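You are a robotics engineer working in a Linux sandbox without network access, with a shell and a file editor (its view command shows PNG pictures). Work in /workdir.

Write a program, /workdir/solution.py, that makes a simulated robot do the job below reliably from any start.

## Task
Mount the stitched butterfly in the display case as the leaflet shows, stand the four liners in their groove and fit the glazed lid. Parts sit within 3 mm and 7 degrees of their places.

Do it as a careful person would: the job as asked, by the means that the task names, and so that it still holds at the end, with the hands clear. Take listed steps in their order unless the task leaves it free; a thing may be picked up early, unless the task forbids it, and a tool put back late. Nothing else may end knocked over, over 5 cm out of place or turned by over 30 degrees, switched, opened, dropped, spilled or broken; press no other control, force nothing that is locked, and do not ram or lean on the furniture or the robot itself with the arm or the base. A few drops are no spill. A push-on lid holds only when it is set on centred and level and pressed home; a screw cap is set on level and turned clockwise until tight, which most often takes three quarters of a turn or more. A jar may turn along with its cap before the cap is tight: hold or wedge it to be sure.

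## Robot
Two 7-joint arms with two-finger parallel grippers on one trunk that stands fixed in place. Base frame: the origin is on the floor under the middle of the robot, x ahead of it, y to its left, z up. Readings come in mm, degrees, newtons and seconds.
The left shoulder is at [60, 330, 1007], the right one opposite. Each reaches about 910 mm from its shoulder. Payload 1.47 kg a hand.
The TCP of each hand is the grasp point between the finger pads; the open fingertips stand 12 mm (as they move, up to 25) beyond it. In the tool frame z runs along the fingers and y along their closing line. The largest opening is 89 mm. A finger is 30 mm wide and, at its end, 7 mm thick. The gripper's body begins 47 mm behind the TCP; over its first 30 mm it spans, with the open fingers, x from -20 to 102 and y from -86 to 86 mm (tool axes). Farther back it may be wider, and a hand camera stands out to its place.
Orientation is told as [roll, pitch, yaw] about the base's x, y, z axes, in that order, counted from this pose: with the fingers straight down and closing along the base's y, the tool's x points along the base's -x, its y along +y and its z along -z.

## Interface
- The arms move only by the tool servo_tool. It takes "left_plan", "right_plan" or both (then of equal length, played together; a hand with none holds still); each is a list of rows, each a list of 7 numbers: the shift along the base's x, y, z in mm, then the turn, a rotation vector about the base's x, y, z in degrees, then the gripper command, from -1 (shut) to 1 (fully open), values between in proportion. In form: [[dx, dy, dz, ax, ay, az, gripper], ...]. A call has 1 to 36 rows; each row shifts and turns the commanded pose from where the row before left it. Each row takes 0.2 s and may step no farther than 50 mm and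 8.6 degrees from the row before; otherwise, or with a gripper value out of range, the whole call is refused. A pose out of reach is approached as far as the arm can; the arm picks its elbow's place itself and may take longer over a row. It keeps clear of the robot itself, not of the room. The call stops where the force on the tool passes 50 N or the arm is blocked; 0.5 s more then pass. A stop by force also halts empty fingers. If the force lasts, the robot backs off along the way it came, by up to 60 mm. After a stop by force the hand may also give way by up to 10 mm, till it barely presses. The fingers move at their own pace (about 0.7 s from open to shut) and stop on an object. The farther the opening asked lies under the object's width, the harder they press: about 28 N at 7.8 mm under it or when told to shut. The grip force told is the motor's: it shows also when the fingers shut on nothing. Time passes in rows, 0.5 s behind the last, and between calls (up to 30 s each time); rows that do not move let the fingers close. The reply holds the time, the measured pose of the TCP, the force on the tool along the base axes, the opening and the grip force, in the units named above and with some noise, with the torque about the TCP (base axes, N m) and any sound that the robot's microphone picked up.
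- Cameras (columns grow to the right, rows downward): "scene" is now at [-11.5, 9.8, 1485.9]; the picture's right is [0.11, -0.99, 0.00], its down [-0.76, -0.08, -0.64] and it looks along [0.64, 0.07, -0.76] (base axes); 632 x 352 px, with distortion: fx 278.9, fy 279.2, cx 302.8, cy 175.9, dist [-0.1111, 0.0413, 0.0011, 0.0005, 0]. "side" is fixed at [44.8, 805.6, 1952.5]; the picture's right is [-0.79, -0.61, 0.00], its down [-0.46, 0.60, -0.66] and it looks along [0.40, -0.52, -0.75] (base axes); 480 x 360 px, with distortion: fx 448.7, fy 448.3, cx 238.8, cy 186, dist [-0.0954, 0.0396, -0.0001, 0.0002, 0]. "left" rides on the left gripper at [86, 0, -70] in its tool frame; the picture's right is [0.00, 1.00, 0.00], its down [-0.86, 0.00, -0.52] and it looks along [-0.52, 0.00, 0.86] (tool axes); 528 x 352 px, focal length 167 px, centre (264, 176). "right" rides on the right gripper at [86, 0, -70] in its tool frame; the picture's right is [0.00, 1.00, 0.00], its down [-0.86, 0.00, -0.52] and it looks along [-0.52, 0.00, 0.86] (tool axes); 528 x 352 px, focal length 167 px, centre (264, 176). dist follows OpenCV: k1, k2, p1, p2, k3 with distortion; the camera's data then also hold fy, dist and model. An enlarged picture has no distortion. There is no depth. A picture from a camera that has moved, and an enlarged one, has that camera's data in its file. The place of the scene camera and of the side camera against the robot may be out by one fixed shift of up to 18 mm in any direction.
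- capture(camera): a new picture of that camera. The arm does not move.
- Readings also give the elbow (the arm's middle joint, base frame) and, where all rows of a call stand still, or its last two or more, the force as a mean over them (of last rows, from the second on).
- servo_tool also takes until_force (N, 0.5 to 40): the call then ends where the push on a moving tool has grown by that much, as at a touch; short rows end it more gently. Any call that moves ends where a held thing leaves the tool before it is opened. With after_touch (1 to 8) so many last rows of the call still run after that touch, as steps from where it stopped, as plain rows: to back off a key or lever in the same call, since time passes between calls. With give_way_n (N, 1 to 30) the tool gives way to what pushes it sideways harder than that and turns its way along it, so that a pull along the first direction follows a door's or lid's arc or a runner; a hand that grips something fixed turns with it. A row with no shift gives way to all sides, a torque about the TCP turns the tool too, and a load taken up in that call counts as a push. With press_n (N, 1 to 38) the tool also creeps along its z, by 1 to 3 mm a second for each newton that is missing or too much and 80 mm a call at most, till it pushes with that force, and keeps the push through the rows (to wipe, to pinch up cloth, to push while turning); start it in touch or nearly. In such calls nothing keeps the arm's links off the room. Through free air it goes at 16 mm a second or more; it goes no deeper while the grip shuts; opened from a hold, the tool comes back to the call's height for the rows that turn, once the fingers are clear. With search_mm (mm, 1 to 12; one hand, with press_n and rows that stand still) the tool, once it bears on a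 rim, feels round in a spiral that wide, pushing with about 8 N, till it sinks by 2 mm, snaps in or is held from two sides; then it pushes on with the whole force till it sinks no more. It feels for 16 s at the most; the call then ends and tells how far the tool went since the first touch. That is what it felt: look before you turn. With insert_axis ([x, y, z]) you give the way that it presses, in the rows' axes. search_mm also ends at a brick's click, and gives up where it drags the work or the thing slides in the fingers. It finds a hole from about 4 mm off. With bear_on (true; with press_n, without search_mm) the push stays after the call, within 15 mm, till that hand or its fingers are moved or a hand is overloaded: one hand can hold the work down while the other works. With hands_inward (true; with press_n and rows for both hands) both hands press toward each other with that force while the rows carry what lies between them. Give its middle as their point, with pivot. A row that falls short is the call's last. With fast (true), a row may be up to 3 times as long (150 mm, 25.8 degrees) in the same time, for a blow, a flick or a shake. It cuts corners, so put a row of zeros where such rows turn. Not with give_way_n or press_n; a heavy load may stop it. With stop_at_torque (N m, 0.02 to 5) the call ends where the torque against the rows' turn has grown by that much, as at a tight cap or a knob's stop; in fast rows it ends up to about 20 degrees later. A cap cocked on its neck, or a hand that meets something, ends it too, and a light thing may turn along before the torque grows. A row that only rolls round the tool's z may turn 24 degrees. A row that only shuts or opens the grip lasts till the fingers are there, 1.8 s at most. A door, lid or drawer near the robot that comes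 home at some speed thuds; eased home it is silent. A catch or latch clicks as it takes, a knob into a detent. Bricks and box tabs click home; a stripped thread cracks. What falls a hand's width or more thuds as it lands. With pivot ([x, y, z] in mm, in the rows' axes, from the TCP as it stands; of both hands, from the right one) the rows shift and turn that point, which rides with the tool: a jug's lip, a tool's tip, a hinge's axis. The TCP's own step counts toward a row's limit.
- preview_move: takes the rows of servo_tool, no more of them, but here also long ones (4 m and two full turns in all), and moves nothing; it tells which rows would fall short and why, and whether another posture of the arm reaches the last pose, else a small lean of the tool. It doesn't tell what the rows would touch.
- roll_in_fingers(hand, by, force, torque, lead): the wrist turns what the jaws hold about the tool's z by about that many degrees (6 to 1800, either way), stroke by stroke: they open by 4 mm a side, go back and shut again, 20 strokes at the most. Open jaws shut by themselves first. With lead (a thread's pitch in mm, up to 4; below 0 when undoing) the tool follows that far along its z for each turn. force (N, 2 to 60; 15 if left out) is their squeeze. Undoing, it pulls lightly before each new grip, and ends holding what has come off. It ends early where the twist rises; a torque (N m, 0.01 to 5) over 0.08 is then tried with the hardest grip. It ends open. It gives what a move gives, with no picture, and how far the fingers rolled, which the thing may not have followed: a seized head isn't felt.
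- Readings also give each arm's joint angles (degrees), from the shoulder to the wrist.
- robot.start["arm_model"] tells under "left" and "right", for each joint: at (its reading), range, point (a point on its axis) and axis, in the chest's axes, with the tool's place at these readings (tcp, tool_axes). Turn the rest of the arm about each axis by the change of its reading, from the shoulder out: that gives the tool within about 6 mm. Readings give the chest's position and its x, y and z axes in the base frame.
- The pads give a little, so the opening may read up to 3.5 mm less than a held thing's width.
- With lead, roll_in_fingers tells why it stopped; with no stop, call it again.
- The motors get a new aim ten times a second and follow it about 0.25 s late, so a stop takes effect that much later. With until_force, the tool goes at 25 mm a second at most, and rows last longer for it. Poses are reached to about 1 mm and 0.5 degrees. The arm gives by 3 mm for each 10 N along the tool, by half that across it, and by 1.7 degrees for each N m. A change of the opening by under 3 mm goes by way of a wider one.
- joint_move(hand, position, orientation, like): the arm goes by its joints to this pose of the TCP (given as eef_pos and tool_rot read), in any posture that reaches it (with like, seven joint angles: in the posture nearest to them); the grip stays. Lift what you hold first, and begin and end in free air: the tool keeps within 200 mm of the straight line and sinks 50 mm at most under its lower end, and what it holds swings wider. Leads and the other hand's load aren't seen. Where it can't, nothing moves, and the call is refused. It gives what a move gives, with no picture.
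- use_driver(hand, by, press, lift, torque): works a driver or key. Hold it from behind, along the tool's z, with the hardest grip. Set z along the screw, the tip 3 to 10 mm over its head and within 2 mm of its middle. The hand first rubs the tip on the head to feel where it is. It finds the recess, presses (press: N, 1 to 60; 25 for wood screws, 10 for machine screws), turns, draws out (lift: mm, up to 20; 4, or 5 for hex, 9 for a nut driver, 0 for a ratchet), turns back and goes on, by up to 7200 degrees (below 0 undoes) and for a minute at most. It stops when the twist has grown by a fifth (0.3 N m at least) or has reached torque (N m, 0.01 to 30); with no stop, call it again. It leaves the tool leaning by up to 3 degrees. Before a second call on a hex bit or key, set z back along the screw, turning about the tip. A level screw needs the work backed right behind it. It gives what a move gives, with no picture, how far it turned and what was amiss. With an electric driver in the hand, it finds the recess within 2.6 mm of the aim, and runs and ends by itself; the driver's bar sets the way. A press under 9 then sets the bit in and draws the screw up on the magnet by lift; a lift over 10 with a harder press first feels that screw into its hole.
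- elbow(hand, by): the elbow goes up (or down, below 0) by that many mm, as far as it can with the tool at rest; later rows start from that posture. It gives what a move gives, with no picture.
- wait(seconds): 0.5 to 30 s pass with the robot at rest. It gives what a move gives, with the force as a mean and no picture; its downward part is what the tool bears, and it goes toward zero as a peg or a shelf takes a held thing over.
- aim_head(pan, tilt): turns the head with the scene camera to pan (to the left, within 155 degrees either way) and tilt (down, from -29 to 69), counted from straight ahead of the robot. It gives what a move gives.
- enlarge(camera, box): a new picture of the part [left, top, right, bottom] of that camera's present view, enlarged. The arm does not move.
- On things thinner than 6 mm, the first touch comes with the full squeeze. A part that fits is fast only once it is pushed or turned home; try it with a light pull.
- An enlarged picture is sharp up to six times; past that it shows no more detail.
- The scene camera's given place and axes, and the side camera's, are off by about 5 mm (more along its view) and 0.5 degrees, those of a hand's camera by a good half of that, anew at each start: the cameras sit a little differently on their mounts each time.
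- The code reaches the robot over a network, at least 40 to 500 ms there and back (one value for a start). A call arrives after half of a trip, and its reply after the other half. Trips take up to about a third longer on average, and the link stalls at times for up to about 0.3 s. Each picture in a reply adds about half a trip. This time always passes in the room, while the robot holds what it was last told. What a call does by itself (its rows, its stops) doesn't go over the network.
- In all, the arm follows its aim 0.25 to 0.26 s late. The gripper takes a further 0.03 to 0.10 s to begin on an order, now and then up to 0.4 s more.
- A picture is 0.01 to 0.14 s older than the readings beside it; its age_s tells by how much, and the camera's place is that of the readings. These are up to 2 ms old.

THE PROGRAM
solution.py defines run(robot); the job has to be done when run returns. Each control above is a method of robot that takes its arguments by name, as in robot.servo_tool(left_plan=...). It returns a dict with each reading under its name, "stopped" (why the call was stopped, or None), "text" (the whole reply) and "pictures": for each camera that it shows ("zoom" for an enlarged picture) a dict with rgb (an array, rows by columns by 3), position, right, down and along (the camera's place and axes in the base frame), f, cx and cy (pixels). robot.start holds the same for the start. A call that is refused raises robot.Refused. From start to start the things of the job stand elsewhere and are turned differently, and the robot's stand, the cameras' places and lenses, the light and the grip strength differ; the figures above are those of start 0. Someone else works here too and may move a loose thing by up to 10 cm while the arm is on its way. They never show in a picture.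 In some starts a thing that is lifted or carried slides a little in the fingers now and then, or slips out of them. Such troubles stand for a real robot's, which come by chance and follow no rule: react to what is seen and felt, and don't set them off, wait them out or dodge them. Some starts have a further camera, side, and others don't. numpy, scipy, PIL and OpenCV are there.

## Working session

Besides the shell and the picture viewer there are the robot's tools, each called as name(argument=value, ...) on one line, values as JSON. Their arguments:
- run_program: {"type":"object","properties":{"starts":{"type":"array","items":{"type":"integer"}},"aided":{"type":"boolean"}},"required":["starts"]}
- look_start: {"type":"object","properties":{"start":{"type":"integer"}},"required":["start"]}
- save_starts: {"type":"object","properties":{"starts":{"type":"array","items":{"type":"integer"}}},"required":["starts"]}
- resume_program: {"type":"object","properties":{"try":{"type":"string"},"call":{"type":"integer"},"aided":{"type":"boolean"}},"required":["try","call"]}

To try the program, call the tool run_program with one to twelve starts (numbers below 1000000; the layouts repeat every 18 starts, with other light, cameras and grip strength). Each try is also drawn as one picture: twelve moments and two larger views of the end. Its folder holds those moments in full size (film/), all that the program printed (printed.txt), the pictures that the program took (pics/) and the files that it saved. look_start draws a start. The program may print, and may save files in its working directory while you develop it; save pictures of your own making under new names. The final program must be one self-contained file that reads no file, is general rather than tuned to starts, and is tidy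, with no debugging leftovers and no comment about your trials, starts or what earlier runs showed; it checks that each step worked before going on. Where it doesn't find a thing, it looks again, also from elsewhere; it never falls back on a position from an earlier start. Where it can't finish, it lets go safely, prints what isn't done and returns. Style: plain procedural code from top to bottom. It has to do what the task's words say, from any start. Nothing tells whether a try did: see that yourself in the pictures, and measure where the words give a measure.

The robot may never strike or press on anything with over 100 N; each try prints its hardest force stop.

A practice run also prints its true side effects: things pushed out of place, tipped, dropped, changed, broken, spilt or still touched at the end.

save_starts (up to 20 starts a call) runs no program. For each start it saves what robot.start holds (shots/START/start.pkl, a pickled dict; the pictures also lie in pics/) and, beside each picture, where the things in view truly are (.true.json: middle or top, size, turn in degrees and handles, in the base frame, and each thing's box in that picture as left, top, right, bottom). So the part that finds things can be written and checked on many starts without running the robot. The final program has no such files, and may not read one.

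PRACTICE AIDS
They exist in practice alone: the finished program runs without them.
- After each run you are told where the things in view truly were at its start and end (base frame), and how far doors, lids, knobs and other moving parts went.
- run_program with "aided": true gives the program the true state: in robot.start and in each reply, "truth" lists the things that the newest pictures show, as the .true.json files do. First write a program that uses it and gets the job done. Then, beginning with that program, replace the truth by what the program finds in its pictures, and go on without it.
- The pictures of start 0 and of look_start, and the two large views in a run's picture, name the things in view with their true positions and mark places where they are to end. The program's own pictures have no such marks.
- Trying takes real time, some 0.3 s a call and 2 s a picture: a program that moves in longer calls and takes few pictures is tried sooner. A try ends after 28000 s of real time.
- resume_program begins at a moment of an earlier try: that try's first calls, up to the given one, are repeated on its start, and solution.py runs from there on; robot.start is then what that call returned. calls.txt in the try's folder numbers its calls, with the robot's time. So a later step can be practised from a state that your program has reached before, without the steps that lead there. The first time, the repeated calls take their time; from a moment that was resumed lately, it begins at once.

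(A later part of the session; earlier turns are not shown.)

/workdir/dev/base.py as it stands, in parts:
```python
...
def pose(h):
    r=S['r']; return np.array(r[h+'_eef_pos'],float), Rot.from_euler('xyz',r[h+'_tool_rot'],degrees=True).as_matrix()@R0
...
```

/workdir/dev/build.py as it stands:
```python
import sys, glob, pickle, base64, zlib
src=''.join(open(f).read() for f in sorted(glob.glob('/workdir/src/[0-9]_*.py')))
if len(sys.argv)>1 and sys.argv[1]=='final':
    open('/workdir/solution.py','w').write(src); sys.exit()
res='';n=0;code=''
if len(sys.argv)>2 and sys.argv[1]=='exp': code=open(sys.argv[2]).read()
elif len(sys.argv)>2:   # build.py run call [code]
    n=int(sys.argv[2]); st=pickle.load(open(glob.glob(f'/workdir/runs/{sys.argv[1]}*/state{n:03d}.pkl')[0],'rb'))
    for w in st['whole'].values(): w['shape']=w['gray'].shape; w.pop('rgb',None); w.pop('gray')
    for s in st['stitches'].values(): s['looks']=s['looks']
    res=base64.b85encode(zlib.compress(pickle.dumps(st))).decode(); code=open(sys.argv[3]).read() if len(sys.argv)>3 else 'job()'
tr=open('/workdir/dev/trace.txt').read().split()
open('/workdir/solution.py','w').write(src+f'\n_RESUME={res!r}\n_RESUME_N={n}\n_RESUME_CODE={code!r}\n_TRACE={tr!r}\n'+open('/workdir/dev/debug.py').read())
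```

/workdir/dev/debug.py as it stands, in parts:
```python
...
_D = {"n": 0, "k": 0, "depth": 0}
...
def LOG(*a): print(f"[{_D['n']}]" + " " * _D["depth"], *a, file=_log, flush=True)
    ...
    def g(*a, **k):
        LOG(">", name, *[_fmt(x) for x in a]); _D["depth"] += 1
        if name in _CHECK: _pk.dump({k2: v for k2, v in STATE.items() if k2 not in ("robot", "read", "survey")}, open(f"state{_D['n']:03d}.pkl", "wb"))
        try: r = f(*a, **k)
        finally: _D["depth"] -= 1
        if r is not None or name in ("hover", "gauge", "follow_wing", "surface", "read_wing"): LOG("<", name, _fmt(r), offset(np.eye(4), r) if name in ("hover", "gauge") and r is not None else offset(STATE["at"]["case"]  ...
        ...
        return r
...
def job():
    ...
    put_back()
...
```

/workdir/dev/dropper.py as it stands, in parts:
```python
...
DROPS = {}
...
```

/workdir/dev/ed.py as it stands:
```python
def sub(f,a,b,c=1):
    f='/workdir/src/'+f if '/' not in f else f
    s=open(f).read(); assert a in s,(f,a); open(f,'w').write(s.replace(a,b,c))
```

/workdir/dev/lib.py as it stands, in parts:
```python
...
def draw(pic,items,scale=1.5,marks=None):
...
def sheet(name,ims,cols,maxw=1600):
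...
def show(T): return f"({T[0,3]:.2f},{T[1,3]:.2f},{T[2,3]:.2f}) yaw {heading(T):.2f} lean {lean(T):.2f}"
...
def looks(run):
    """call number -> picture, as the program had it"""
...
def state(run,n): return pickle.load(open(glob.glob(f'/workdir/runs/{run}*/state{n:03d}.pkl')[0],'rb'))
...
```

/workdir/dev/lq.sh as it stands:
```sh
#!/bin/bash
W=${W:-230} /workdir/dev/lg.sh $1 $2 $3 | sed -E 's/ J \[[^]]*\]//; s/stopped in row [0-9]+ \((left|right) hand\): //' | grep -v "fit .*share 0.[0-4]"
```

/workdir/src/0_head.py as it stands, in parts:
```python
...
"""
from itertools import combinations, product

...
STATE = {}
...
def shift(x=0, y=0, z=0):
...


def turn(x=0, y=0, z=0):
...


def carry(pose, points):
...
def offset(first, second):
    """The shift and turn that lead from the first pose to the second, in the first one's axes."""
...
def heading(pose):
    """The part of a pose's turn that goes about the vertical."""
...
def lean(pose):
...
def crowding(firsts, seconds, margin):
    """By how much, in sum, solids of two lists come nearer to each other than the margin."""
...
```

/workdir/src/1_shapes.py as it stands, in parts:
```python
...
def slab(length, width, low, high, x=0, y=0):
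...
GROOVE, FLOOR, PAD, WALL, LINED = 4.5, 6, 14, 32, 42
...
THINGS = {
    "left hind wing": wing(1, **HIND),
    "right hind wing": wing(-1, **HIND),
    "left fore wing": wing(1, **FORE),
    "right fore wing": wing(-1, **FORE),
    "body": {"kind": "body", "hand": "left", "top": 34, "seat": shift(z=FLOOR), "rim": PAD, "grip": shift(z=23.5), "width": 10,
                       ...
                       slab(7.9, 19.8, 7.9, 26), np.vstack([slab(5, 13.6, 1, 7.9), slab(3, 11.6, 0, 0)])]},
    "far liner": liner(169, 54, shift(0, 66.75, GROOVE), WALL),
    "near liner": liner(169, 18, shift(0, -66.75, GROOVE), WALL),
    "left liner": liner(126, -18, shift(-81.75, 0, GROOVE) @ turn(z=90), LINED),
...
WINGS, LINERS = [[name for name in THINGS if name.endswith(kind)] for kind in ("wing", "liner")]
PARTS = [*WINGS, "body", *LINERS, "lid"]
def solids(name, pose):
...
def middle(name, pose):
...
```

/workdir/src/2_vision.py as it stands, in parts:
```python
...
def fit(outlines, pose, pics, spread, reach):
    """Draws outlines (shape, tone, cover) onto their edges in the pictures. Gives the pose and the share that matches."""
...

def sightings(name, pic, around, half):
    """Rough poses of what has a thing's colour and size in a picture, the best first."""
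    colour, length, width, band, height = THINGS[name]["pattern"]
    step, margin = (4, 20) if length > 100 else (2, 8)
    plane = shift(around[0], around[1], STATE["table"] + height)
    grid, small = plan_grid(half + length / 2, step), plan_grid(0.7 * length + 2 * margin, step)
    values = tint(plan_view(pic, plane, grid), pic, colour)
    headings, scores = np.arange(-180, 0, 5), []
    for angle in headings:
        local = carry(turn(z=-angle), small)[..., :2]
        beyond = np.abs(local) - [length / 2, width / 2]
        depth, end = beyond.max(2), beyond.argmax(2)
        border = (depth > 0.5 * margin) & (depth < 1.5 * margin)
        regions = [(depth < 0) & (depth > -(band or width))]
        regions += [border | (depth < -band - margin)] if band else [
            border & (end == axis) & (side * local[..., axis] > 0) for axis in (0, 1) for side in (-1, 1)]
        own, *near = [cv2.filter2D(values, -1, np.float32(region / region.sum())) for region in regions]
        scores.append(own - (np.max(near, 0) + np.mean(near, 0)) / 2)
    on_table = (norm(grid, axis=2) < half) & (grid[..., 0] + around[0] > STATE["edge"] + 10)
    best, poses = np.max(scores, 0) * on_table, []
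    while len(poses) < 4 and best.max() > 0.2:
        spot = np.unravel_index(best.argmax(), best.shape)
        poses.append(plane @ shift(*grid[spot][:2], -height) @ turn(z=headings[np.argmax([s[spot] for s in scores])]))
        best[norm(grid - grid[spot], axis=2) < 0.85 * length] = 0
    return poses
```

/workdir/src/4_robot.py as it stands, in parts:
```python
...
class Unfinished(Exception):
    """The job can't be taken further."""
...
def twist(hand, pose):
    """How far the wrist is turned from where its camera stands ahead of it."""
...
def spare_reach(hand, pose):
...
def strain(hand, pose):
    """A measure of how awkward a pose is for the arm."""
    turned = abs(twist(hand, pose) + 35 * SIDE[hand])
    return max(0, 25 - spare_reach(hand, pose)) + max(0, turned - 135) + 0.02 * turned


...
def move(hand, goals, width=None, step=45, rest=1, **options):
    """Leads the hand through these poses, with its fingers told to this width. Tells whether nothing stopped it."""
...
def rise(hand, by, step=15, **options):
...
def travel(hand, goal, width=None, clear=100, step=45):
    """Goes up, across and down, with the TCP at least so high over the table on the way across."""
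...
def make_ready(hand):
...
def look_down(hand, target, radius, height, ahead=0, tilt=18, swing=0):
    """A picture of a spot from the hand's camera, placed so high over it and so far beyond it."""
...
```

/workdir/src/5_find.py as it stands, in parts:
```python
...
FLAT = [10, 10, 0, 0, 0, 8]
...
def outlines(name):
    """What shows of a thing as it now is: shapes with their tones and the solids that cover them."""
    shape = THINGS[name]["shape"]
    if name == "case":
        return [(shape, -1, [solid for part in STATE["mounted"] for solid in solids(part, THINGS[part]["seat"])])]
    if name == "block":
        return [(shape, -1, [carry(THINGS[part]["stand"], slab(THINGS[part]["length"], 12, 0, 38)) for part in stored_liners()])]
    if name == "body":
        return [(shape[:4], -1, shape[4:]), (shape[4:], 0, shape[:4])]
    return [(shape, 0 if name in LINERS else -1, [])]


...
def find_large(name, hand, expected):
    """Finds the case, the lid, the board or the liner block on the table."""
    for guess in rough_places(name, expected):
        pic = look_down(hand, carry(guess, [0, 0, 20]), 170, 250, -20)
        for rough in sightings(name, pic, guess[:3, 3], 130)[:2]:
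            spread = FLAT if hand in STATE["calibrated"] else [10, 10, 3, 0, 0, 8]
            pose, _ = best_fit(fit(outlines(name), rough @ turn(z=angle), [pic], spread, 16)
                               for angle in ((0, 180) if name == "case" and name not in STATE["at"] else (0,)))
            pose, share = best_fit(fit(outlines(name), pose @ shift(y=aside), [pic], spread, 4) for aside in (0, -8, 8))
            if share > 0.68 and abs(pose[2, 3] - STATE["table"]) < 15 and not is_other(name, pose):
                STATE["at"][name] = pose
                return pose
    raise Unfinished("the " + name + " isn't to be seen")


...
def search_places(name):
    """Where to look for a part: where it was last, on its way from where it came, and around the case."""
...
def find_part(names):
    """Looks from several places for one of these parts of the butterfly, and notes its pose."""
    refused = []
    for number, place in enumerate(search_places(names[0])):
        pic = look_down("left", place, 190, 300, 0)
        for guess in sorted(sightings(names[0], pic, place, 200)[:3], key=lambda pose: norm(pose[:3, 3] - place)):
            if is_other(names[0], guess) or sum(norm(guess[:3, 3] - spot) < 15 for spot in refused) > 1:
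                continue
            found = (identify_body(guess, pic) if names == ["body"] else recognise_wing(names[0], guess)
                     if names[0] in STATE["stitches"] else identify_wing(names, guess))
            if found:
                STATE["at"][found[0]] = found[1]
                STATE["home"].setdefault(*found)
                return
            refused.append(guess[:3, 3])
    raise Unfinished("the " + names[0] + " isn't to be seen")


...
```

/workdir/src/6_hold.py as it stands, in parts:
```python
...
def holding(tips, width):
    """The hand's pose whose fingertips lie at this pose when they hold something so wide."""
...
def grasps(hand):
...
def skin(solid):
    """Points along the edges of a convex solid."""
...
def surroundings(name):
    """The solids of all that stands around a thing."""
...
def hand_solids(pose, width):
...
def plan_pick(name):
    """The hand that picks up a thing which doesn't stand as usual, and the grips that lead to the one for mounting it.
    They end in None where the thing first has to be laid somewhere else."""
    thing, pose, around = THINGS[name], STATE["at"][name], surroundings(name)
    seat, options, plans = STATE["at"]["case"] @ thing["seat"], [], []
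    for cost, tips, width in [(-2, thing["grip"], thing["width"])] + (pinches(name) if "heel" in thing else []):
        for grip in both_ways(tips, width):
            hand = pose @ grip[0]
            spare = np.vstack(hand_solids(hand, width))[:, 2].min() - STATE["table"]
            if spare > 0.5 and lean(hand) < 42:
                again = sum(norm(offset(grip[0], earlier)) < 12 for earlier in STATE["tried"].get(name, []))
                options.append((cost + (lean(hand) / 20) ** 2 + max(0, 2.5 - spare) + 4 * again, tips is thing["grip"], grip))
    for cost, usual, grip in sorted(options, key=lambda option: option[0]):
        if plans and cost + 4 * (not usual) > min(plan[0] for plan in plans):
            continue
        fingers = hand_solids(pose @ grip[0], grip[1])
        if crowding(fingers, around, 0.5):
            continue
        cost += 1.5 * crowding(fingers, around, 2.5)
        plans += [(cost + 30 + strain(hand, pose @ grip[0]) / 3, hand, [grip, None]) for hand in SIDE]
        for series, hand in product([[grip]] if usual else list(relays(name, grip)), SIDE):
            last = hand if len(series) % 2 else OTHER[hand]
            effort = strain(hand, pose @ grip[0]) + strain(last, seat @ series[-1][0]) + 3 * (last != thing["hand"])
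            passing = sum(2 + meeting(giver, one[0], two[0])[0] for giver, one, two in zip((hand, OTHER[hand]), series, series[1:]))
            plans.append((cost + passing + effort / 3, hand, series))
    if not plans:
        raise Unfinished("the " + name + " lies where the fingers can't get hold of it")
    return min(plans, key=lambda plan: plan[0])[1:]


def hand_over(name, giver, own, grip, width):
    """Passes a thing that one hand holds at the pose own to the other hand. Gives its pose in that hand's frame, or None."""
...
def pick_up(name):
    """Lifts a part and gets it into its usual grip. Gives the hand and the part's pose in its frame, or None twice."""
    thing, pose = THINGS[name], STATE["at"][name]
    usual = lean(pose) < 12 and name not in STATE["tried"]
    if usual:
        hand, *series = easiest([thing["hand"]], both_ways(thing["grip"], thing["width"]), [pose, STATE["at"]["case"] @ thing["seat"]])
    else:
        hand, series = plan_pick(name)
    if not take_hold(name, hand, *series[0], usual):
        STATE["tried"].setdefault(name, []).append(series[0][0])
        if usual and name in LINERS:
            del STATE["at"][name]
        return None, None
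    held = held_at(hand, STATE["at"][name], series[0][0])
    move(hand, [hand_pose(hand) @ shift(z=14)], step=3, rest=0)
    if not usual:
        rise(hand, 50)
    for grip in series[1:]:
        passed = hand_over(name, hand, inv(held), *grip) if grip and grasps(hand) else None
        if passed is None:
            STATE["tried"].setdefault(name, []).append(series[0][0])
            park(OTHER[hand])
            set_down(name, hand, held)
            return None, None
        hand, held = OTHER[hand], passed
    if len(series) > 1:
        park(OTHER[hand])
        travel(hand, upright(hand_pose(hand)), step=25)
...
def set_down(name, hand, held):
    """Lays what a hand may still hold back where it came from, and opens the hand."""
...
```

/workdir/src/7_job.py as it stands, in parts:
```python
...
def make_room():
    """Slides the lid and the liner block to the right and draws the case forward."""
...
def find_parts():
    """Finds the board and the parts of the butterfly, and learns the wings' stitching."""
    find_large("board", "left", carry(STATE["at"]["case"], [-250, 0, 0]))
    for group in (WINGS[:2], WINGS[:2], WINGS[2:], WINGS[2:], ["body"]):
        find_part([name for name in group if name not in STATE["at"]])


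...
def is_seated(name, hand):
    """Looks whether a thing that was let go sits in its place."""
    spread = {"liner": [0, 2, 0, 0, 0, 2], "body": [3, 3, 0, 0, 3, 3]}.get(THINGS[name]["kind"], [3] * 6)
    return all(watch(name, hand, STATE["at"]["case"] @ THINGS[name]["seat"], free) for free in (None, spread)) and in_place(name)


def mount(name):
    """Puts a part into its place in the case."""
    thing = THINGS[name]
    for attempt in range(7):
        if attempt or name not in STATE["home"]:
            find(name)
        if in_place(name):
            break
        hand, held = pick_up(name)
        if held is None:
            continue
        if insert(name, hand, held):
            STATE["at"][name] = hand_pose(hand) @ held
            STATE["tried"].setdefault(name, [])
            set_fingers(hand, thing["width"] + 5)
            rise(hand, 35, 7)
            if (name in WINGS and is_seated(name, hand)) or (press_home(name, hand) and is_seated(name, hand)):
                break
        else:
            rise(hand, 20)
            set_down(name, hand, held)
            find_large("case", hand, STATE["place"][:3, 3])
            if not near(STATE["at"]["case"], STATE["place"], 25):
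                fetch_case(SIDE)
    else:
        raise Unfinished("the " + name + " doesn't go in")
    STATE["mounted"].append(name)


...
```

View /workdir/pics/w43.png

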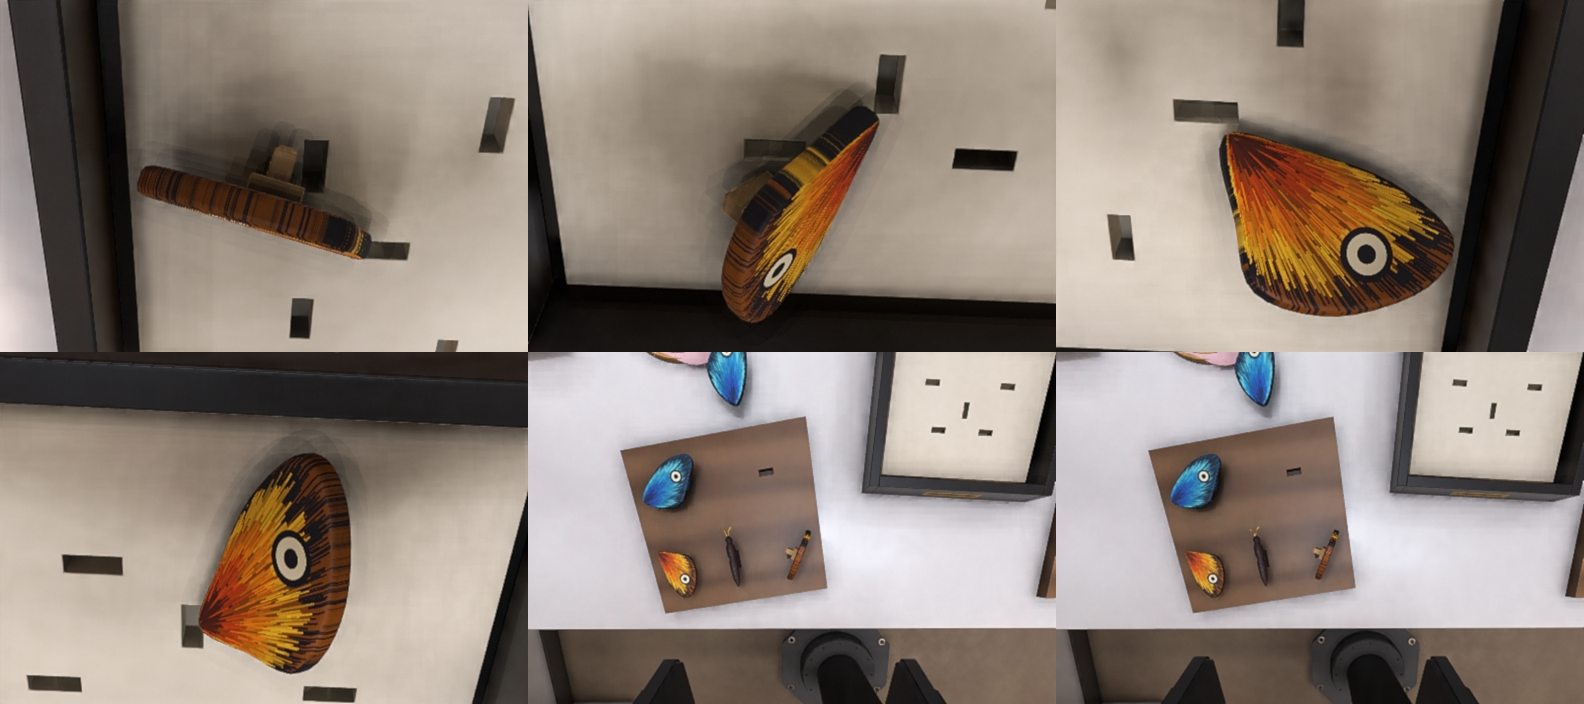

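```bash
cd /workdir/dev; python3 - <<'E'
from ed import sub
sub('2_vision.py','def sightings(name, pic, around, half):','def sightings(name, pic, around, half, least=0.2):')
sub('2_vision.py','best.max() > 0.2:','best.max() > least:')
sub('5_find.py','''    for number, place in enumerate(search_places(names[0])):
        pic = look_down("left", place, 190, 300, 0)
        for guess in sorted(sightings(names[0], pic, place, 200)[:3], key=lambda pose: norm(pose[:3, 3] - place)):
''','''    for place, (least, *view) in product(search_places(names[0]), ((0.2, 300, 0), (0.1, 220, 170, -5, 20), (0.1, 220, 170, -5, -70))):
        pic = look_down("left", place, 190, *view)
        for guess in sorted(sightings(names[0], pic, place, 200, least)[:3], key=lambda pose: norm(pose[:3, 3] - place)):
''')
E
python3 - <<'E'
from lib import *
L=looks('023_start22'); st=state('023_start22',628); STATE.update(st)
for k in (630,634):
    p=L[k]
    for d in (0,8,15):
        r=fit(outlines('case'),st['at']['case']@shift(d,-d)@turn(z=d/3),[p],FLAT,16); print(k,d,show(r[0]),r[1])
        r=fit(outlines('lid'),st['at']['case']@shift(d,-d,32)@turn(z=d/3),[p],FLAT,16); print('  lid',k,d,show(r[0]),r[1])
sheet('c',[draw(L[630],[(THINGS['case']['shape'][:4],st['at']['case'])],1.5),draw(L[634],[],1.5)],2)
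E
```

```text
630 0 (573.47,-64.31,740.00) yaw -86.38 lean 0.00 0.0
  lid 630 0 (573.22,-62.83,772.00) yaw -85.82 lean 0.00 0.7086956521739131
630 8 (565.99,-72.80,740.00) yaw -83.72 lean 0.00 0.0
  lid 630 8 (573.22,-62.83,772.00) yaw -85.82 lean 0.00 0.7086956521739131
630 15 (559.44,-80.22,740.00) yaw -81.38 lean 0.00 0.0
  lid 630 15 (573.22,-62.83,772.00) yaw -85.82 lean 0.00 0.7086956521739131
634 0 (573.47,-64.31,740.00) yaw -86.38 lean 0.00 0.0
  lid 634 0 (573.67,-62.77,772.00) yaw -85.68 lean 0.00 0.6832579185520362
634 8 (565.99,-72.80,740.00) yaw -83.72 lean 0.00 0.0
  lid 634 8 (573.67,-62.77,772.00) yaw -85.68 lean 0.00 0.6832579185520362
634 15 (559.44,-80.22,740.00) yaw -81.38 lean 0.00 0.0
  lid 634 15 (573.67,-62.77,772.00) yaw -85.68 lean 0.00 0.6832579185520362
```

View /workdir/pics/c.png

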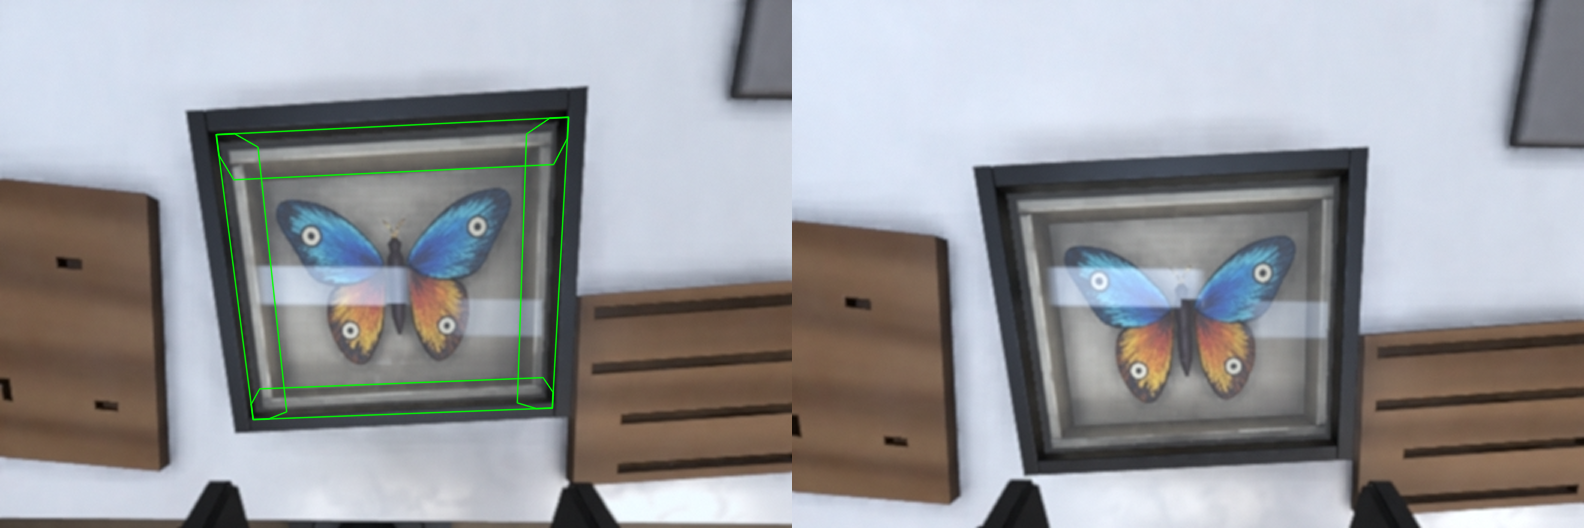

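```bash
cd /workdir/dev; python3 - <<'E'
from ed import sub
sub('5_find.py','''    if name == "case":
        return [(shape, -1, [solid''','''    if name == "case" and "lid" in STATE["mounted"]:
        return [([slab(190, 160, 0, WALL + THINGS["lid"]["top"])], -1, [])]
    if name == "case":
        return [(shape, -1, [solid''')
sub('5_find.py','for rough in sightings(name, pic, guess[:3, 3], 130)[:2]:','for rough in sightings(name, pic, guess[:3, 3], 130)[:2] + [guess]:')
E
W=200 ./lq.sh 023_start29 400 430 | cut -c1-250; cat v7.py; python3 - <<'E'
from lib import *
L=looks('023_start22'); st=state('023_start22',628); STATE.update(st)
for k in (630,634):
    p=L[k]
    for d in (0,8,15):
        r=fit(outlines('case'),st['at']['case']@shift(d,-d)@turn(z=d/3),[p],FLAT,16); print(k,d,show(r[0]),r[1])
L=looks('023_start29'); ks=[k for k in L if 405<k<430]; print(ks)
sheet('c',[draw(L[k],[],1.) for k in ks[:6]],3)
E
```

```text
[400] . r 15 [ -27. -211.4 76.4] g89 (527.9,-272.9,917.2|-89.9,17.8) F [-0.5,-0.6,-0.5] w 88.8 0.0
[401] fit block [401] (599.9,-273.1,739.9|-88.8,0.0) share 0.87
[401] fit block [401] (599.9,-273.1,739.9|-88.8,0.0) share 0.87
[401] fit block [401] (591.9,-273.3,739.9|-88.8,0.0) share 0.52
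[401] fit block [401] (608.1,-272.9,739.9|-88.8,0.0) share 1.00
[401] < find_large (608.1,-272.9,739.9|-88.8,0.0) 
[401] > pick_up left liner
[401] > take_hold left liner right (0.0,0.0,52.7|-90.0,0.0) 6 True
[402] . r 16 [ 62.2 -0.4 -100.1] g19 (589.4,-272.6,818.3|-178.7,0.1) F [-0.4,-0.4,0.6] w 18.5 0.1
[403] fit leftliner [403] (589.8,-273.6,744.4|-89.2,0.0) share 0.94
[404] . r 3 [ 0.4 -1. -5.2] g19 (589.6,-273.6,812.7|-179.2,0.1) F [1.5,-0.8,-0.5] w 18.5 0.1
[405] . r 5 [ 0.2 0. -15.6] g19 uf5 (589.8,-273.6,796.8|-179.2,0.1) F [0.2,-0.5,0.0] w 18.5 0.0
[406] . r 3 [0. 0. 0.] g0 (589.8,-273.6,796.9|-179.2,0.2) F [-1.0,-0.1,-0.2] w 5.9 27.1
[406] < take_hold True 
[407] . r 5 [-0. 0. 14.] g0 (590.5,-272.6,811.5|-179.2,0.1) F [-0.1,0.4,0.5] w 0.0 22.4 the held thing left the tool; the commanded pose is now t
[407] < pick_up [right,(0.0,-0.0,-52.5|90.0,0.0)] 
[407] > insert left liner right (0.0,-0.0,-52.5|90.0,0.0)
[407] > gauge left liner right (0.0,-0.0,-52.5|90.0,0.0) (-90.0,0.0,32.0|90.0,0.0)
[407] > hover left liner right (0.0,-0.0,-52.5|90.0,0.0) (-90.0,0.0,32.0|90.0,0.0)
[408] . r 20 [ 25.2 301.1 20.9] g0 (615.0,28.2,831.8|-89.3,0.2) F [-0.3,0.4,0.8] w 0.0 23.2
[409] . r 1 [0. 0. 0.] g0 (614.9,28.3,831.7|-89.3,0.2) F [-0.4,1.1,-0.5] w 0.0 22.8
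[409] < hover None 
[409] < gauge None 
[409] < insert False 
[410] . r 2 [ 0. 0. 20.] g0 (616.4,27.5,852.8|-89.3,0.2) F [0.3,0.1,0.9] w 0.0 23.1
[410] > set_down left liner right (0.0,-0.0,-52.5|90.0,0.0)
[411] . r 1 [0. 0. 0.] g0 (616.5,27.4,852.7|-89.3,0.2) F [-0.8,-0.6,0.2] w 0.0 22.7
[412] . r 3 [0. 0. 0.] g8 (616.5,27.4,852.7|-89.3,0.2) F [0.3,-0.2,0.9] w 7.9 0.0
[413] . r 6 [ 0.2 0.1 45. ] g8 (615.7,28.3,897.4|-89.3,0.2) F [0.0,0.0,-1.0] w 7.9 0.1
[413] > find_large case right [607.85 -56.29 739.9 ]
[414] . r 4 [-79.5 -89.2 19.5] g89 (535.1,-62.4,915.5|-89.8,18.1) F [-1.2,0.1,0.1] w 89.0 0.0
[415] T short liner[589,-275,763]y-89t0
[415] fit case [415] (616.2,-61.3,739.9|-89.4,0.0) share 0.88
[415] fit case [415] (616.2,-61.3,739.9|-89.4,0.0) share 0.88
[415] fit case [415] (622.4,-61.1,739.9|-89.5,0.0) share 0.64
[415] < find_large (616.2,-61.3,739.9|-89.4,0.0) 
[415] > find_loose_liner left liner
[416] . r 3 [-10.6 41.5 -30.7] g89 (526.0,-20.3,886.4|-90.2,19.8) F [-0.2,-0.1,-0.5] w 89.0 0.0
[418] . r 3 [74.5 -0.6 17.9] g89 (599.0,-19.4,904.3|-89.8,4.0) F [-1.4,0.2,0.0] w 89.0 0.2
[420] . r 10 [ 8.5 -12.7 0. ] g89 (608.6,-32.6,905.0|-20.2,4.3) F [0.0,-0.1,-0.9] w 89.0 0.1
[421] . elbow [5.1,34.0,29.5,85.7,-14.9,61.6,-33.1] (608.7,-32.5,905.0|-20.3,4.2) t 724.8
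[423] . r 12 [ -94.4 -105.6 -20.2] g89 (514.3,-138.1,885.3|-90.1,20.1) F [0.7,0.1,-0.2] w 89.0 0.0
[425] . r 4 [76. 0. 19.] g89 (591.3,-137.5,901.9|-89.8,3.8) F [0.1,0.4,0.6] w 89.0 0.0
[427] . r 10 [ 6. -11.8 2.4] g89 (595.7,-149.4,905.9|-19.9,4.1) F [0.0,0.6,0.6] w 89.0 0.1
[428] < find_loose_liner (608.9,-175.5,739.7|1.0,26.1) 
[428] > pick_up left liner
[428] > plan_pick left liner
[428] UNFINISHED the left liner lies where the fingers can't get hold of it
from lib import *
import re,time
for f in sorted(glob.glob('/workdir/runs/0[12]*/log.txt')):
    run=f.split('/')[-2]
    if len(sys.argv)>1 and not any(run.startswith(a) for a in sys.argv[1:]): continue
    txt=open(f).read(); L=None
    for m in re.finditer(r'\[(\d+)\] +> find_loose_liner (\w+ liner)',txt):
        n,name=int(m[1]),m[2]
        if not os.path.exists(f'/workdir/runs/{run}/state{n:03d}.pkl'): continue
        e=re.search(r'\[(\d+)\] +< find_loose_liner (\S+)',txt[m.end():]); L=L or looks(run); STATE.update(state(run,n))
        ks=[k for k in sorted(L) if n<k<=(int(e[1]) if e else 1e9)]; pics=[L[k] for k in ks[:3]]
        G=liner_guesses(name,pics); others=known_liners(name)
        G=[(p,s) for p,s in G if all(gap(middle(name,p)[None],o)>4 for o in others)]
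        print(run,n,name,'was',e and e[2],len(ks)); last=None
        for p,s in G[:12]:
            c=middle(name,p)
            if last is None or norm(c-last)>6: print('    ',c,round(heading(p)),round(lean(p)),round(s,2))
            last=c
        it=iter([[L[k] for k in ks[i:i+3]] for i in range(0,len(ks)-2,3)])
        import lib; lib.three_views=lambda *a: next(it)
        try: P=find_loose_liner(name); print('  ->',show(P),middle(name,P))
        except (StopIteration,Unfinished): print('  -> none')
630 0 (573.32,-62.89,740.00) yaw -85.75 lean 0.00 0.9019607843137255
630 8 (573.32,-62.89,740.00) yaw -85.75 lean 0.00 0.9019607843137255
630 15 (573.32,-62.89,740.00) yaw -85.75 lean 0.00 0.9019607843137255
634 0 (573.58,-62.86,740.00) yaw -85.71 lean 0.00 0.8910891089108911
634 8 (573.58,-62.86,740.00) yaw -85.71 lean 0.00 0.8910891089108911
634 15 (573.58,-62.86,740.00) yaw -85.71 lean 0.00 0.8910891089108911
[415, 417, 419, 422, 424, 426, 428]
```

View /workdir/pics/c.png

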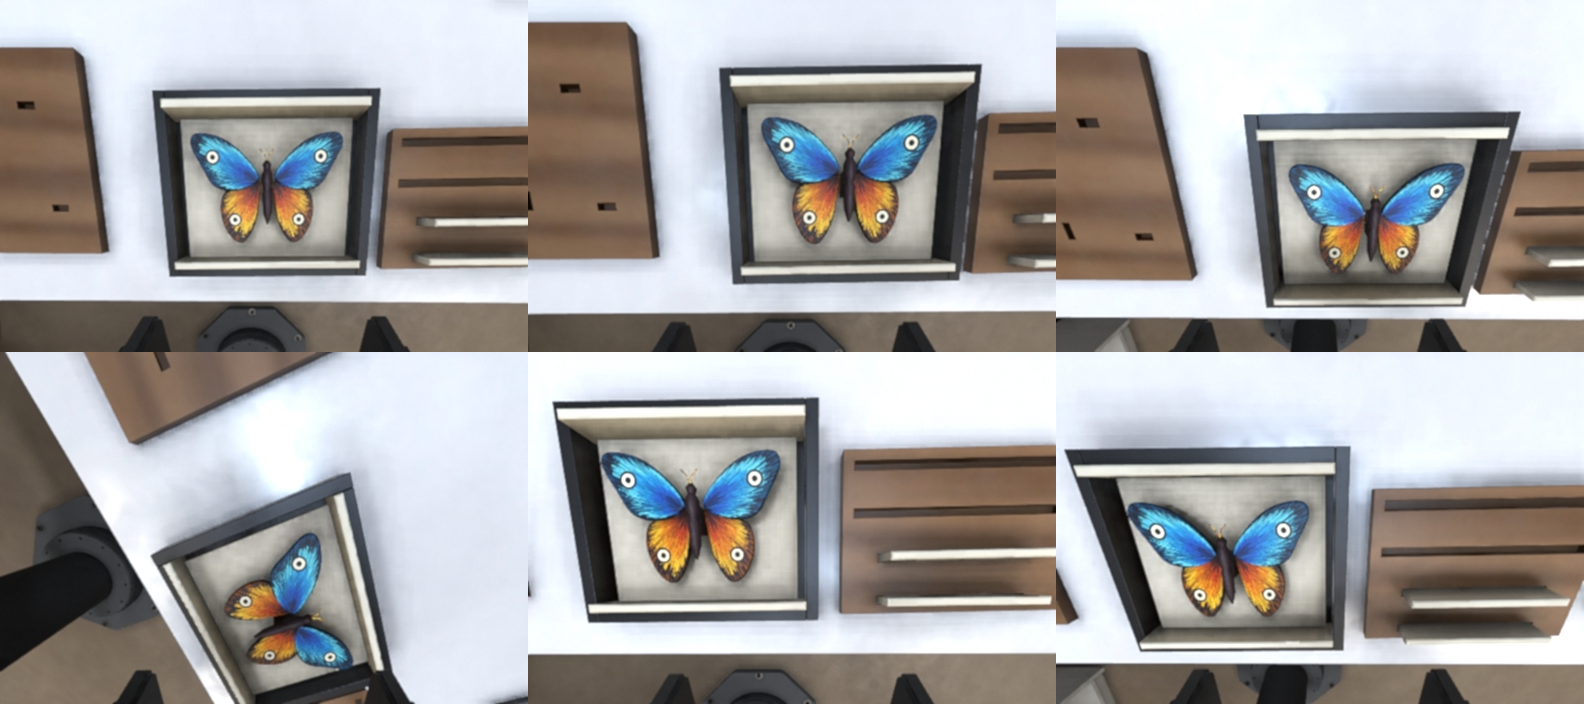

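```bash
cd /workdir/dev; python3 - <<'E'
from ed import sub
sub('0_head.py','from itertools import','from contextlib import suppress\nfrom itertools import')
sub('7_job.py','''    find_large("board", "left", carry(STATE["at"]["case"], [-250, 0, 0]))
''','''    with suppress(Unfinished):
        find_large("board", "left", carry(STATE["at"]["case"], [-250, 0, 0]))
''')
sub('7_job.py','''"body": [3, 3, 0, 0, 3, 3]}.get''','''"body": [3, 3, 0, 0, 3, 3], "lid": FLAT}.get''')
sub('7_job.py','for attempt in range(7):','for attempt in range(10):')
sub('4_robot.py','''    turned = abs(twist(hand, pose) + 35 * SIDE[hand])
    return max(0, 25 - spare_reach(hand, pose)) + max(0, turned - 135) + 0.02 * turned''','''    turned, spare = abs(twist(hand, pose) + 35 * SIDE[hand]), spare_reach(hand, pose)
    return max(0, 25 - spare) + 10 * max(0, -spare) + max(0, turned - 135) + 0.02 * turned''')
sub('6_hold.py','''        plans += [(cost + 30 + strain(hand, pose @ grip[0]) / 3, hand, [grip, None]) for hand in SIDE]
''','''        reaching = {hand: max(strain(hand, pose @ grip[0] @ shift(z=back)) for back in (0, 55)) for hand in SIDE}
        plans += [(cost + 30 + reaching[hand] / 3, hand, [grip, None]) for hand in SIDE]
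''')
sub('6_hold.py','effort = strain(hand, pose @ grip[0]) + strain(last','effort = reaching[hand] + strain(last')
sub('6_hold.py','''    if not plans:
        raise Unfinished("the " + name + " lies where the fingers can't get hold of it")
    return min(plans, key=lambda plan: plan[0])[1:]
''','''    return min(plans + [(80, None, None)], key=lambda plan: plan[0])[1:]


def sweep_clear(name):
    """Pushes a thing that the fingers can't get hold of toward open space."""
    pose, around, options = STATE["at"][name], surroundings(name), []
    points = np.vstack([skin(solid) for solid in solids(name, pose)])
    for angle in range(0, 360, 15):
        frame = shift(*points.mean(0)[:2]) @ turn(z=angle)
        x, y, z = carry(inv(frame), points).T
        ahead = [shift(*frame[:3, 0] * far) for far in (20, 40, 60)]
        cost = sum(crowding(solids(name, step @ pose), around, 1) * 10 + crowding(solids(name, step @ pose), around, 12) for step in ahead)
        for tip in np.arange(max(z.min(), STATE["table"]) + 2, z[np.abs(y) < 16].max() - 2.5, 4):
            start = holding(frame @ shift(x[(np.abs(y) < 18) & (z > tip - 2)].min() - 16, 0, tip), 0)
            if (carry(ahead[-1], points)[:, 0].min() > STATE["edge"]
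                    and not any(crowding(hand_solids(step @ start, 0), around, 1) for step in (np.eye(4), ahead[0], ahead[1]))):
                options += [(cost + strain(hand, start @ turn(z=back)), hand, start @ turn(z=back), shift(*frame[:3, 0] * 70))
                            for hand in SIDE for back in (0, 180)]
                break
    if not options:
        raise Unfinished("the " + name + " lies where the fingers can't get at it")
    _, hand, start, stroke = min(options, key=lambda option: option[0])
    make_ready(hand)
    if travel(hand, shift(z=50) @ start, 0) and move(hand, [start], step=5, until_force=4):
        move(hand, [stroke @ start], step=4, until_force=5)
    rise(hand, 60)
''')
sub('6_hold.py','''        hand, series = plan_pick(name)
    if not take_hold''','''        hand, series = plan_pick(name)
    if hand is None:
        sweep_clear(name)
        return None, None
    if not take_hold''')
sub('6_hold.py','''    They end in None where the thing first has to be laid somewhere else."""''','''    They end in None where the thing first has to be laid somewhere else. Gives None twice if it can't be picked up."""''')
sub('6_hold.py','''    if not usual:
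        rise(hand, 50)
    for grip in series[1:]:
        passed = hand_over(name, hand, inv(held), *grip) if grip and grasps(hand) else None
''','''    if not grasps(hand):
        set_down(name, hand, held)
        return None, None
    if not usual:
        rise(hand, 50)
    for grip in series[1:]:
        passed = hand_over(name, hand, inv(held), *grip) if grip and grasps(hand) else None
''')
E
echo sweep_clear >> trace.txt; cat p5.py | head -60
```

```text
from lib import *
import time
seed=int(sys.argv[1]); rng=np.random.default_rng(seed); names=sys.argv[2].split(',')
def stable(name):
    V=corners(name,np.eye(4)); vols=[ConvexHull(s).volume for s in THINGS[name]['shape']]; c=np.average([s.mean(0) for s in THINGS[name]['shape']],0,vols)
    H=ConvexHull(V); out=[]
    for eq,f in zip(H.equations,H.simplices):
        n=eq[:3]; p=c-n*(n@c+eq[3])
        if (H.equations[:,:3]@p+H.equations[:,3]).max()<1e-3 and not any(n@m>0.995 for m in out): out.append(n)
    return out
t0=time.time()
while time.time()-t0<float(sys.argv[3]):
    STATE.update(state('022_start22',149)); at=STATE['at']; name=PARTS[int(rng.choice([int(k) for k in names]))]; k=PARTS.index(name)
    STATE['mounted']=PARTS[:k]; STATE['tried']={}
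    for p in PARTS[:k]: at[p]=at['case']@THINGS[p]['seat']
    for p in PARTS[k:5]: at[p]=STATE['home'][p]
    at[name]=np.eye(4)
    N=stable(name); n=N[rng.integers(len(N))]; R=np.eye(4); R[:3,:3]=Rotation.align_vectors([0,0,-1],n)[0].as_matrix()
    where=rng.choice(['gap','case','board']); around=surroundings(name)
    for _ in range(400):
        P=turn(z=rng.uniform(0,360))@R; 
        x,y,z={'gap':(rng.uniform(-160,-95),rng.uniform(-70,50),0),'case':(rng.uniform(-75,75),rng.uniform(-60,60),14),'board':(rng.uniform(-330,-170),rng.uniform(-90,50),14)}[where]
        c=carry(at['case'],[x,y,z+0.1]); m=middle(name,P); P=shift(c[0]-m[0],c[1]-m[1],c[2]-corners(name,P)[:,2].min())@P
        if crowding(solids(name,P),around,0.01)==0: break
    else: continue
    at[name]=P; t=time.time()
    try:
        h,se=plan_pick(name); r='relay%d'%(len(se)-1) if se[-1] else 'move'; x=f"w{se[0][1]:.0f} lean{lean(P@se[0][0]):.0f}"
    except Unfinished: r='none'; x=''
    print(name.split()[-2] if name!='body' else name,where,'tilt%.0f'%lean(P),r,x,'%.0fs'%(time.time()-t),flush=True)
```

```bash
cd /workdir/dev; python3 - <<'E'
s=open('p5.py').read()
a=s.index("    try:\n        h,se")
s=s[:a]+'''    h,se=plan_pick(name); x=''
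    if h is None:
        import lib; got=[]; lib.make_ready=lambda h:got.append(h); lib.travel=lambda *a,**k:True; lib.move=lambda h,g,**k:got.append(g[0]) or True; lib.rise=lambda *a:0
        try: sweep_clear(name); r='SWEEP'; x=f"{got[0]} part {offset(at['case'],shift(*middle(name,P))@turn(z=heading(P))).round()} start {offset(at['case'],got[1])[:3].round()} end {offset(at['case'],got[2])[:3].round()}"
        except Unfinished: r='NONE'; x=f"part {offset(at['case'],shift(*middle(name,P))@turn(z=heading(P))).round()}"
    else: r='relay%d'%(len(se)-1) if se[-1] else 'move'; x=f"w{se[0][1]:.0f} lean{lean(P@se[0][0]):.0f}"
    print(name.split()[-2] if name!='body' else name,where,'tilt%.0f'%lean(P),r,x,'%.0fs'%(time.time()-t),flush=True)
'''
s=s.replace("'gap':(rng.uniform(-160,-95),rng.uniform(-70,50),0)","'gap':(rng.uniform(-160,-95) if k<5 else rng.uniform(-130,130),rng.uniform(-70,50) if k<5 else rng.uniform(80,120),0)")
open('p6.py','w').write(s)
E
python3 p6.py 1 5,6,7,8 200 > /tmp/a.txt & python3 p6.py 2 0,1,2,3,4 200; wait; cat /tmp/a.txt | head -50
```

```text
body gap tilt89 relay1 w45 lean0 3s
hind board tilt180 relay1 w5 lean0 3s
body board tilt89 relay1 w20 lean2 3s
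body board tilt48 relay2 w10 lean18 12s
fore gap tilt90 relay1 w7 lean3 5s
body gap tilt89 move w34 lean0 2s
fore board tilt90 relay1 w7 lean3 8s
hind board tilt180 relay1 w5 lean0 3s
hind board tilt57 relay2 w49 lean22 4s
body board tilt0 relay0 w10 lean0 2s
hind case tilt90 relay1 w7 lean5 6s
fore board tilt37 relay2 w37 lean11 15s
fore case tilt90 relay1 w66 lean12 14s
fore board tilt56 relay2 w66 lean14 15s
body case tilt0 relay0 w10 lean0 4s
hind gap tilt53 move w11 lean0 7s
fore board tilt180 relay1 w12 lean0 4s
hind board tilt27 relay2 w36 lean13 11s
hind gap tilt57 relay2 w49 lean21 5s
hind gap tilt57 move w10 lean0 9s
fore case tilt56 relay2 w66 lean0 19s
body gap tilt48 relay2 w10 lean3 12s
fore board tilt90 relay1 w7 lean4 9s
hind case tilt57 relay2 w49 lean21 9s
fore gap tilt61 relay2 w66 lean0 4s
hind board tilt180 relay1 w5 lean0 3s
hind board tilt90 relay1 w7 lean2 3s
hind case tilt27 relay2 w49 lean27 5s
near board tilt90 relay1 w37 lean0 7s
right gap tilt90 relay1 w37 lean15 7s
near board tilt90 relay1 w37 lean0 1s
right board tilt90 relay1 w37 lean0 1s
near gap tilt90 relay1 w37 lean0 9s
far board tilt90 relay1 w6 lean0 15s
left board tilt90 relay1 w37 lean0 2s
far gap tilt90 relay1 w37 lean15 7s
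left gap tilt180 relay1 w6 lean0 2s
right gap tilt90 relay1 w37 lean0 5s
left case tilt90 relay1 w37 lean0 1s
right gap tilt180 relay1 w6 lean0 1s
left board tilt90 relay1 w37 lean0 4s
far gap tilt180 relay1 w6 lean0 2s
far gap tilt0 relay0 w6 lean0 1s
near gap tilt90 relay1 w37 lean0 10s
left gap tilt0 relay0 w6 lean0 1s
far board tilt180 relay1 w6 lean0 2s
right board tilt0 relay0 w6 lean0 1s
right gap tilt0 relay0 w6 lean0 1s
far board tilt90 relay1 w37 lean0 5s
left gap tilt90 relay2 w37 lean0 2s
left case tilt0 relay2 w6 lean0 3s
right board tilt180 relay1 w6 lean0 1s
right gap tilt90 relay1 w6 lean15 18s
far gap tilt90 relay1 w37 lean0 25s
right case tilt0 relay2 w6 lean0 2s
right gap tilt90 relay1 w37 lean0 5s
left gap tilt0 relay2 w6 lean0 4s
near board tilt90 relay1 w6 lean0 2s
near board tilt90 relay1 w37 lean0 2s
left gap tilt180 relay1 w6 lean0 2s
left gap tilt90 relay1 w6 lean15 21s
near board tilt90 relay1 w37 lean0 6s
near board tilt90 relay1 w37 lean0 1s
left gap tilt90 relay1 w37 lean0 1s
far gap tilt90 relay1 w37 lean0 6s
near board tilt90 relay1 w37 lean0 5s
```

```bash
cd /workdir/dev; cat > p7.py <<'E'
from lib import *
import lib,time
for name,rel in (("far liner",shift(0,119,3)@turn(x=90)),("far liner",shift(10,100,1.5)@turn(x=35)),("left liner",shift(0,-119,3)@turn(x=-90)),("left liner",shift(107,0,2)@turn(z=90)@turn(x=-20)),("left liner",shift(0,62,15)@turn(x=60)), ("near liner",shift(0,-30,35)@turn(x=90))):
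    STATE.update(state('022_start22',149)); at=STATE['at']; k=PARTS.index(name)
    STATE['mounted']=PARTS[:k]; STATE['tried']={}
    for p in PARTS[:k]: at[p]=at['case']@THINGS[p]['seat']
    P=at[name]=at['case']@rel; t=time.time()
    h,se=plan_pick(name); x=''
    print(name,'overlap',crowding(solids(name,P),surroundings(name),0.01), h, se and [(round(g[1]),round(lean(P@g[0]))) if g else None for g in se], round(time.time()-t))
    got=[]; lib.make_ready=lambda h:got.append(h); lib.travel=lambda *a,**k:True; lib.move=lambda h,g,**k:got.append(g[0]) or True; lib.rise=lambda *a:0; t=time.time()
    try: sweep_clear(name); x=f"{got[0]} part {offset(at['case'],shift(*middle(name,P))).round()[:3]} start {offset(at['case'],got[1])[:3].round()} end {offset(at['case'],got[2])[:3].round()}"
    except Unfinished: x='NONE'
    print('   ',x,round(time.time()-t))
E
python3 p7.py
```

```text
far liner overlap 0 None None 1
    left part [  0. 100.   3.] start [-101.  104.   27.] end [-31. 102.  27.] 0
far liner overlap 0.02 None None 3
    left part [10. 89. 17.] start [-86. 119.  27.] end [-19.  98.  27.] 1
left liner overlap 0 None None 1
    left part [   0. -100.    3.] start [  80. -104.   27.] end [  10. -101.   27.] 0
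left liner overlap 0.01 None None 3
    NONE 1
left liner overlap 0.03 None None 0
    NONE 1
near liner overlap 0.01 left [(37, 0), (6, 90)] 4
    left part [  0. -48.  35.] start [-67.  -6.  59.] end [ -7. -44.  59.] 0
```

```bash
cd /workdir/dev; python3 - <<'E'
from ed import sub
sub('6_hold.py','''    for angle in range(0, 360, 15):
        frame = shift(*points.mean(0)[:2]) @ turn(z=angle)
''','''    for angle, aside in product(range(0, 360, 15), (0, -12, 12)):
        frame = shift(*points.mean(0)[:2]) @ turn(z=heading(pose) + angle) @ shift(y=aside)
''')
sub('6_hold.py','''        cost = sum(crowding(solids(name, step @ pose), around, 1) * 10 + crowding(solids(name, step @ pose), around, 12) for step in ahead)
        for tip in np.arange(max(z.min(), STATE["table"]) + 2, z[np.abs(y) < 16].max() - 2.5, 4):''','''        cost = abs(aside) + sum(100 * crowding(solids(name, step @ pose), around, 0.3) + crowding(solids(name, step @ pose), around, 12)
                                for step in ahead)
        for tip in np.arange(max(z.min(), STATE["table"]) + 2, z[np.abs(y) < 16].max(initial=0) - 2.5, 2):''')
E
python3 p7.py
cat > e8.py <<'E'
exec(open("/dev/null").read()) if False else None
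E
cat dropper.py > e8.py; cat >> e8.py <<'E'
_D["cap"] = 2000
try:
    make_room(); find_parts()
    rng = np.random.default_rng(int(abs(STATE["home"]["case"][0, 3] * 71)))
    for n in [rng.choice(WINGS[:2]), rng.choice(WINGS[2:]), "body", rng.choice(LINERS[:2]), rng.choice(LINERS[2:]), "lid"]: DROPS[str(n)] = rng.uniform(0.15, 0.9)
    job()
except Unfinished as e: LOG("UNFINISHED", e); print("UNFINISHED", e)
E
python3 build.py exp e8.py
```

```text
far liner overlap 0 None None 1
    right part [  0. 100.   3.] start [101. 100.  27.] end [ 31. 100.  27.] 1
far liner overlap 0.02 None None 4
    left part [10. 89. 17.] start [-90. 101.  27.] end [-20. 101.  27.] 4
left liner overlap 0 None None 1
    right part [   0. -100.    3.] start [  79. -100.   27.] end [   9. -100.   27.] 1
left liner overlap 0.01 None None 4
    right part [101.   0.  19.] start [ 68. -32.  58.] end [103.  29.  58.] 5
left liner overlap 0.03 None None 0
    NONE 6
near liner overlap 0.01 left [(37, 0), (6, 90)] 5
    left part [  0. -48.  35.] start [-38.  -7.  59.] end [ -3. -68.  59.] 2
```

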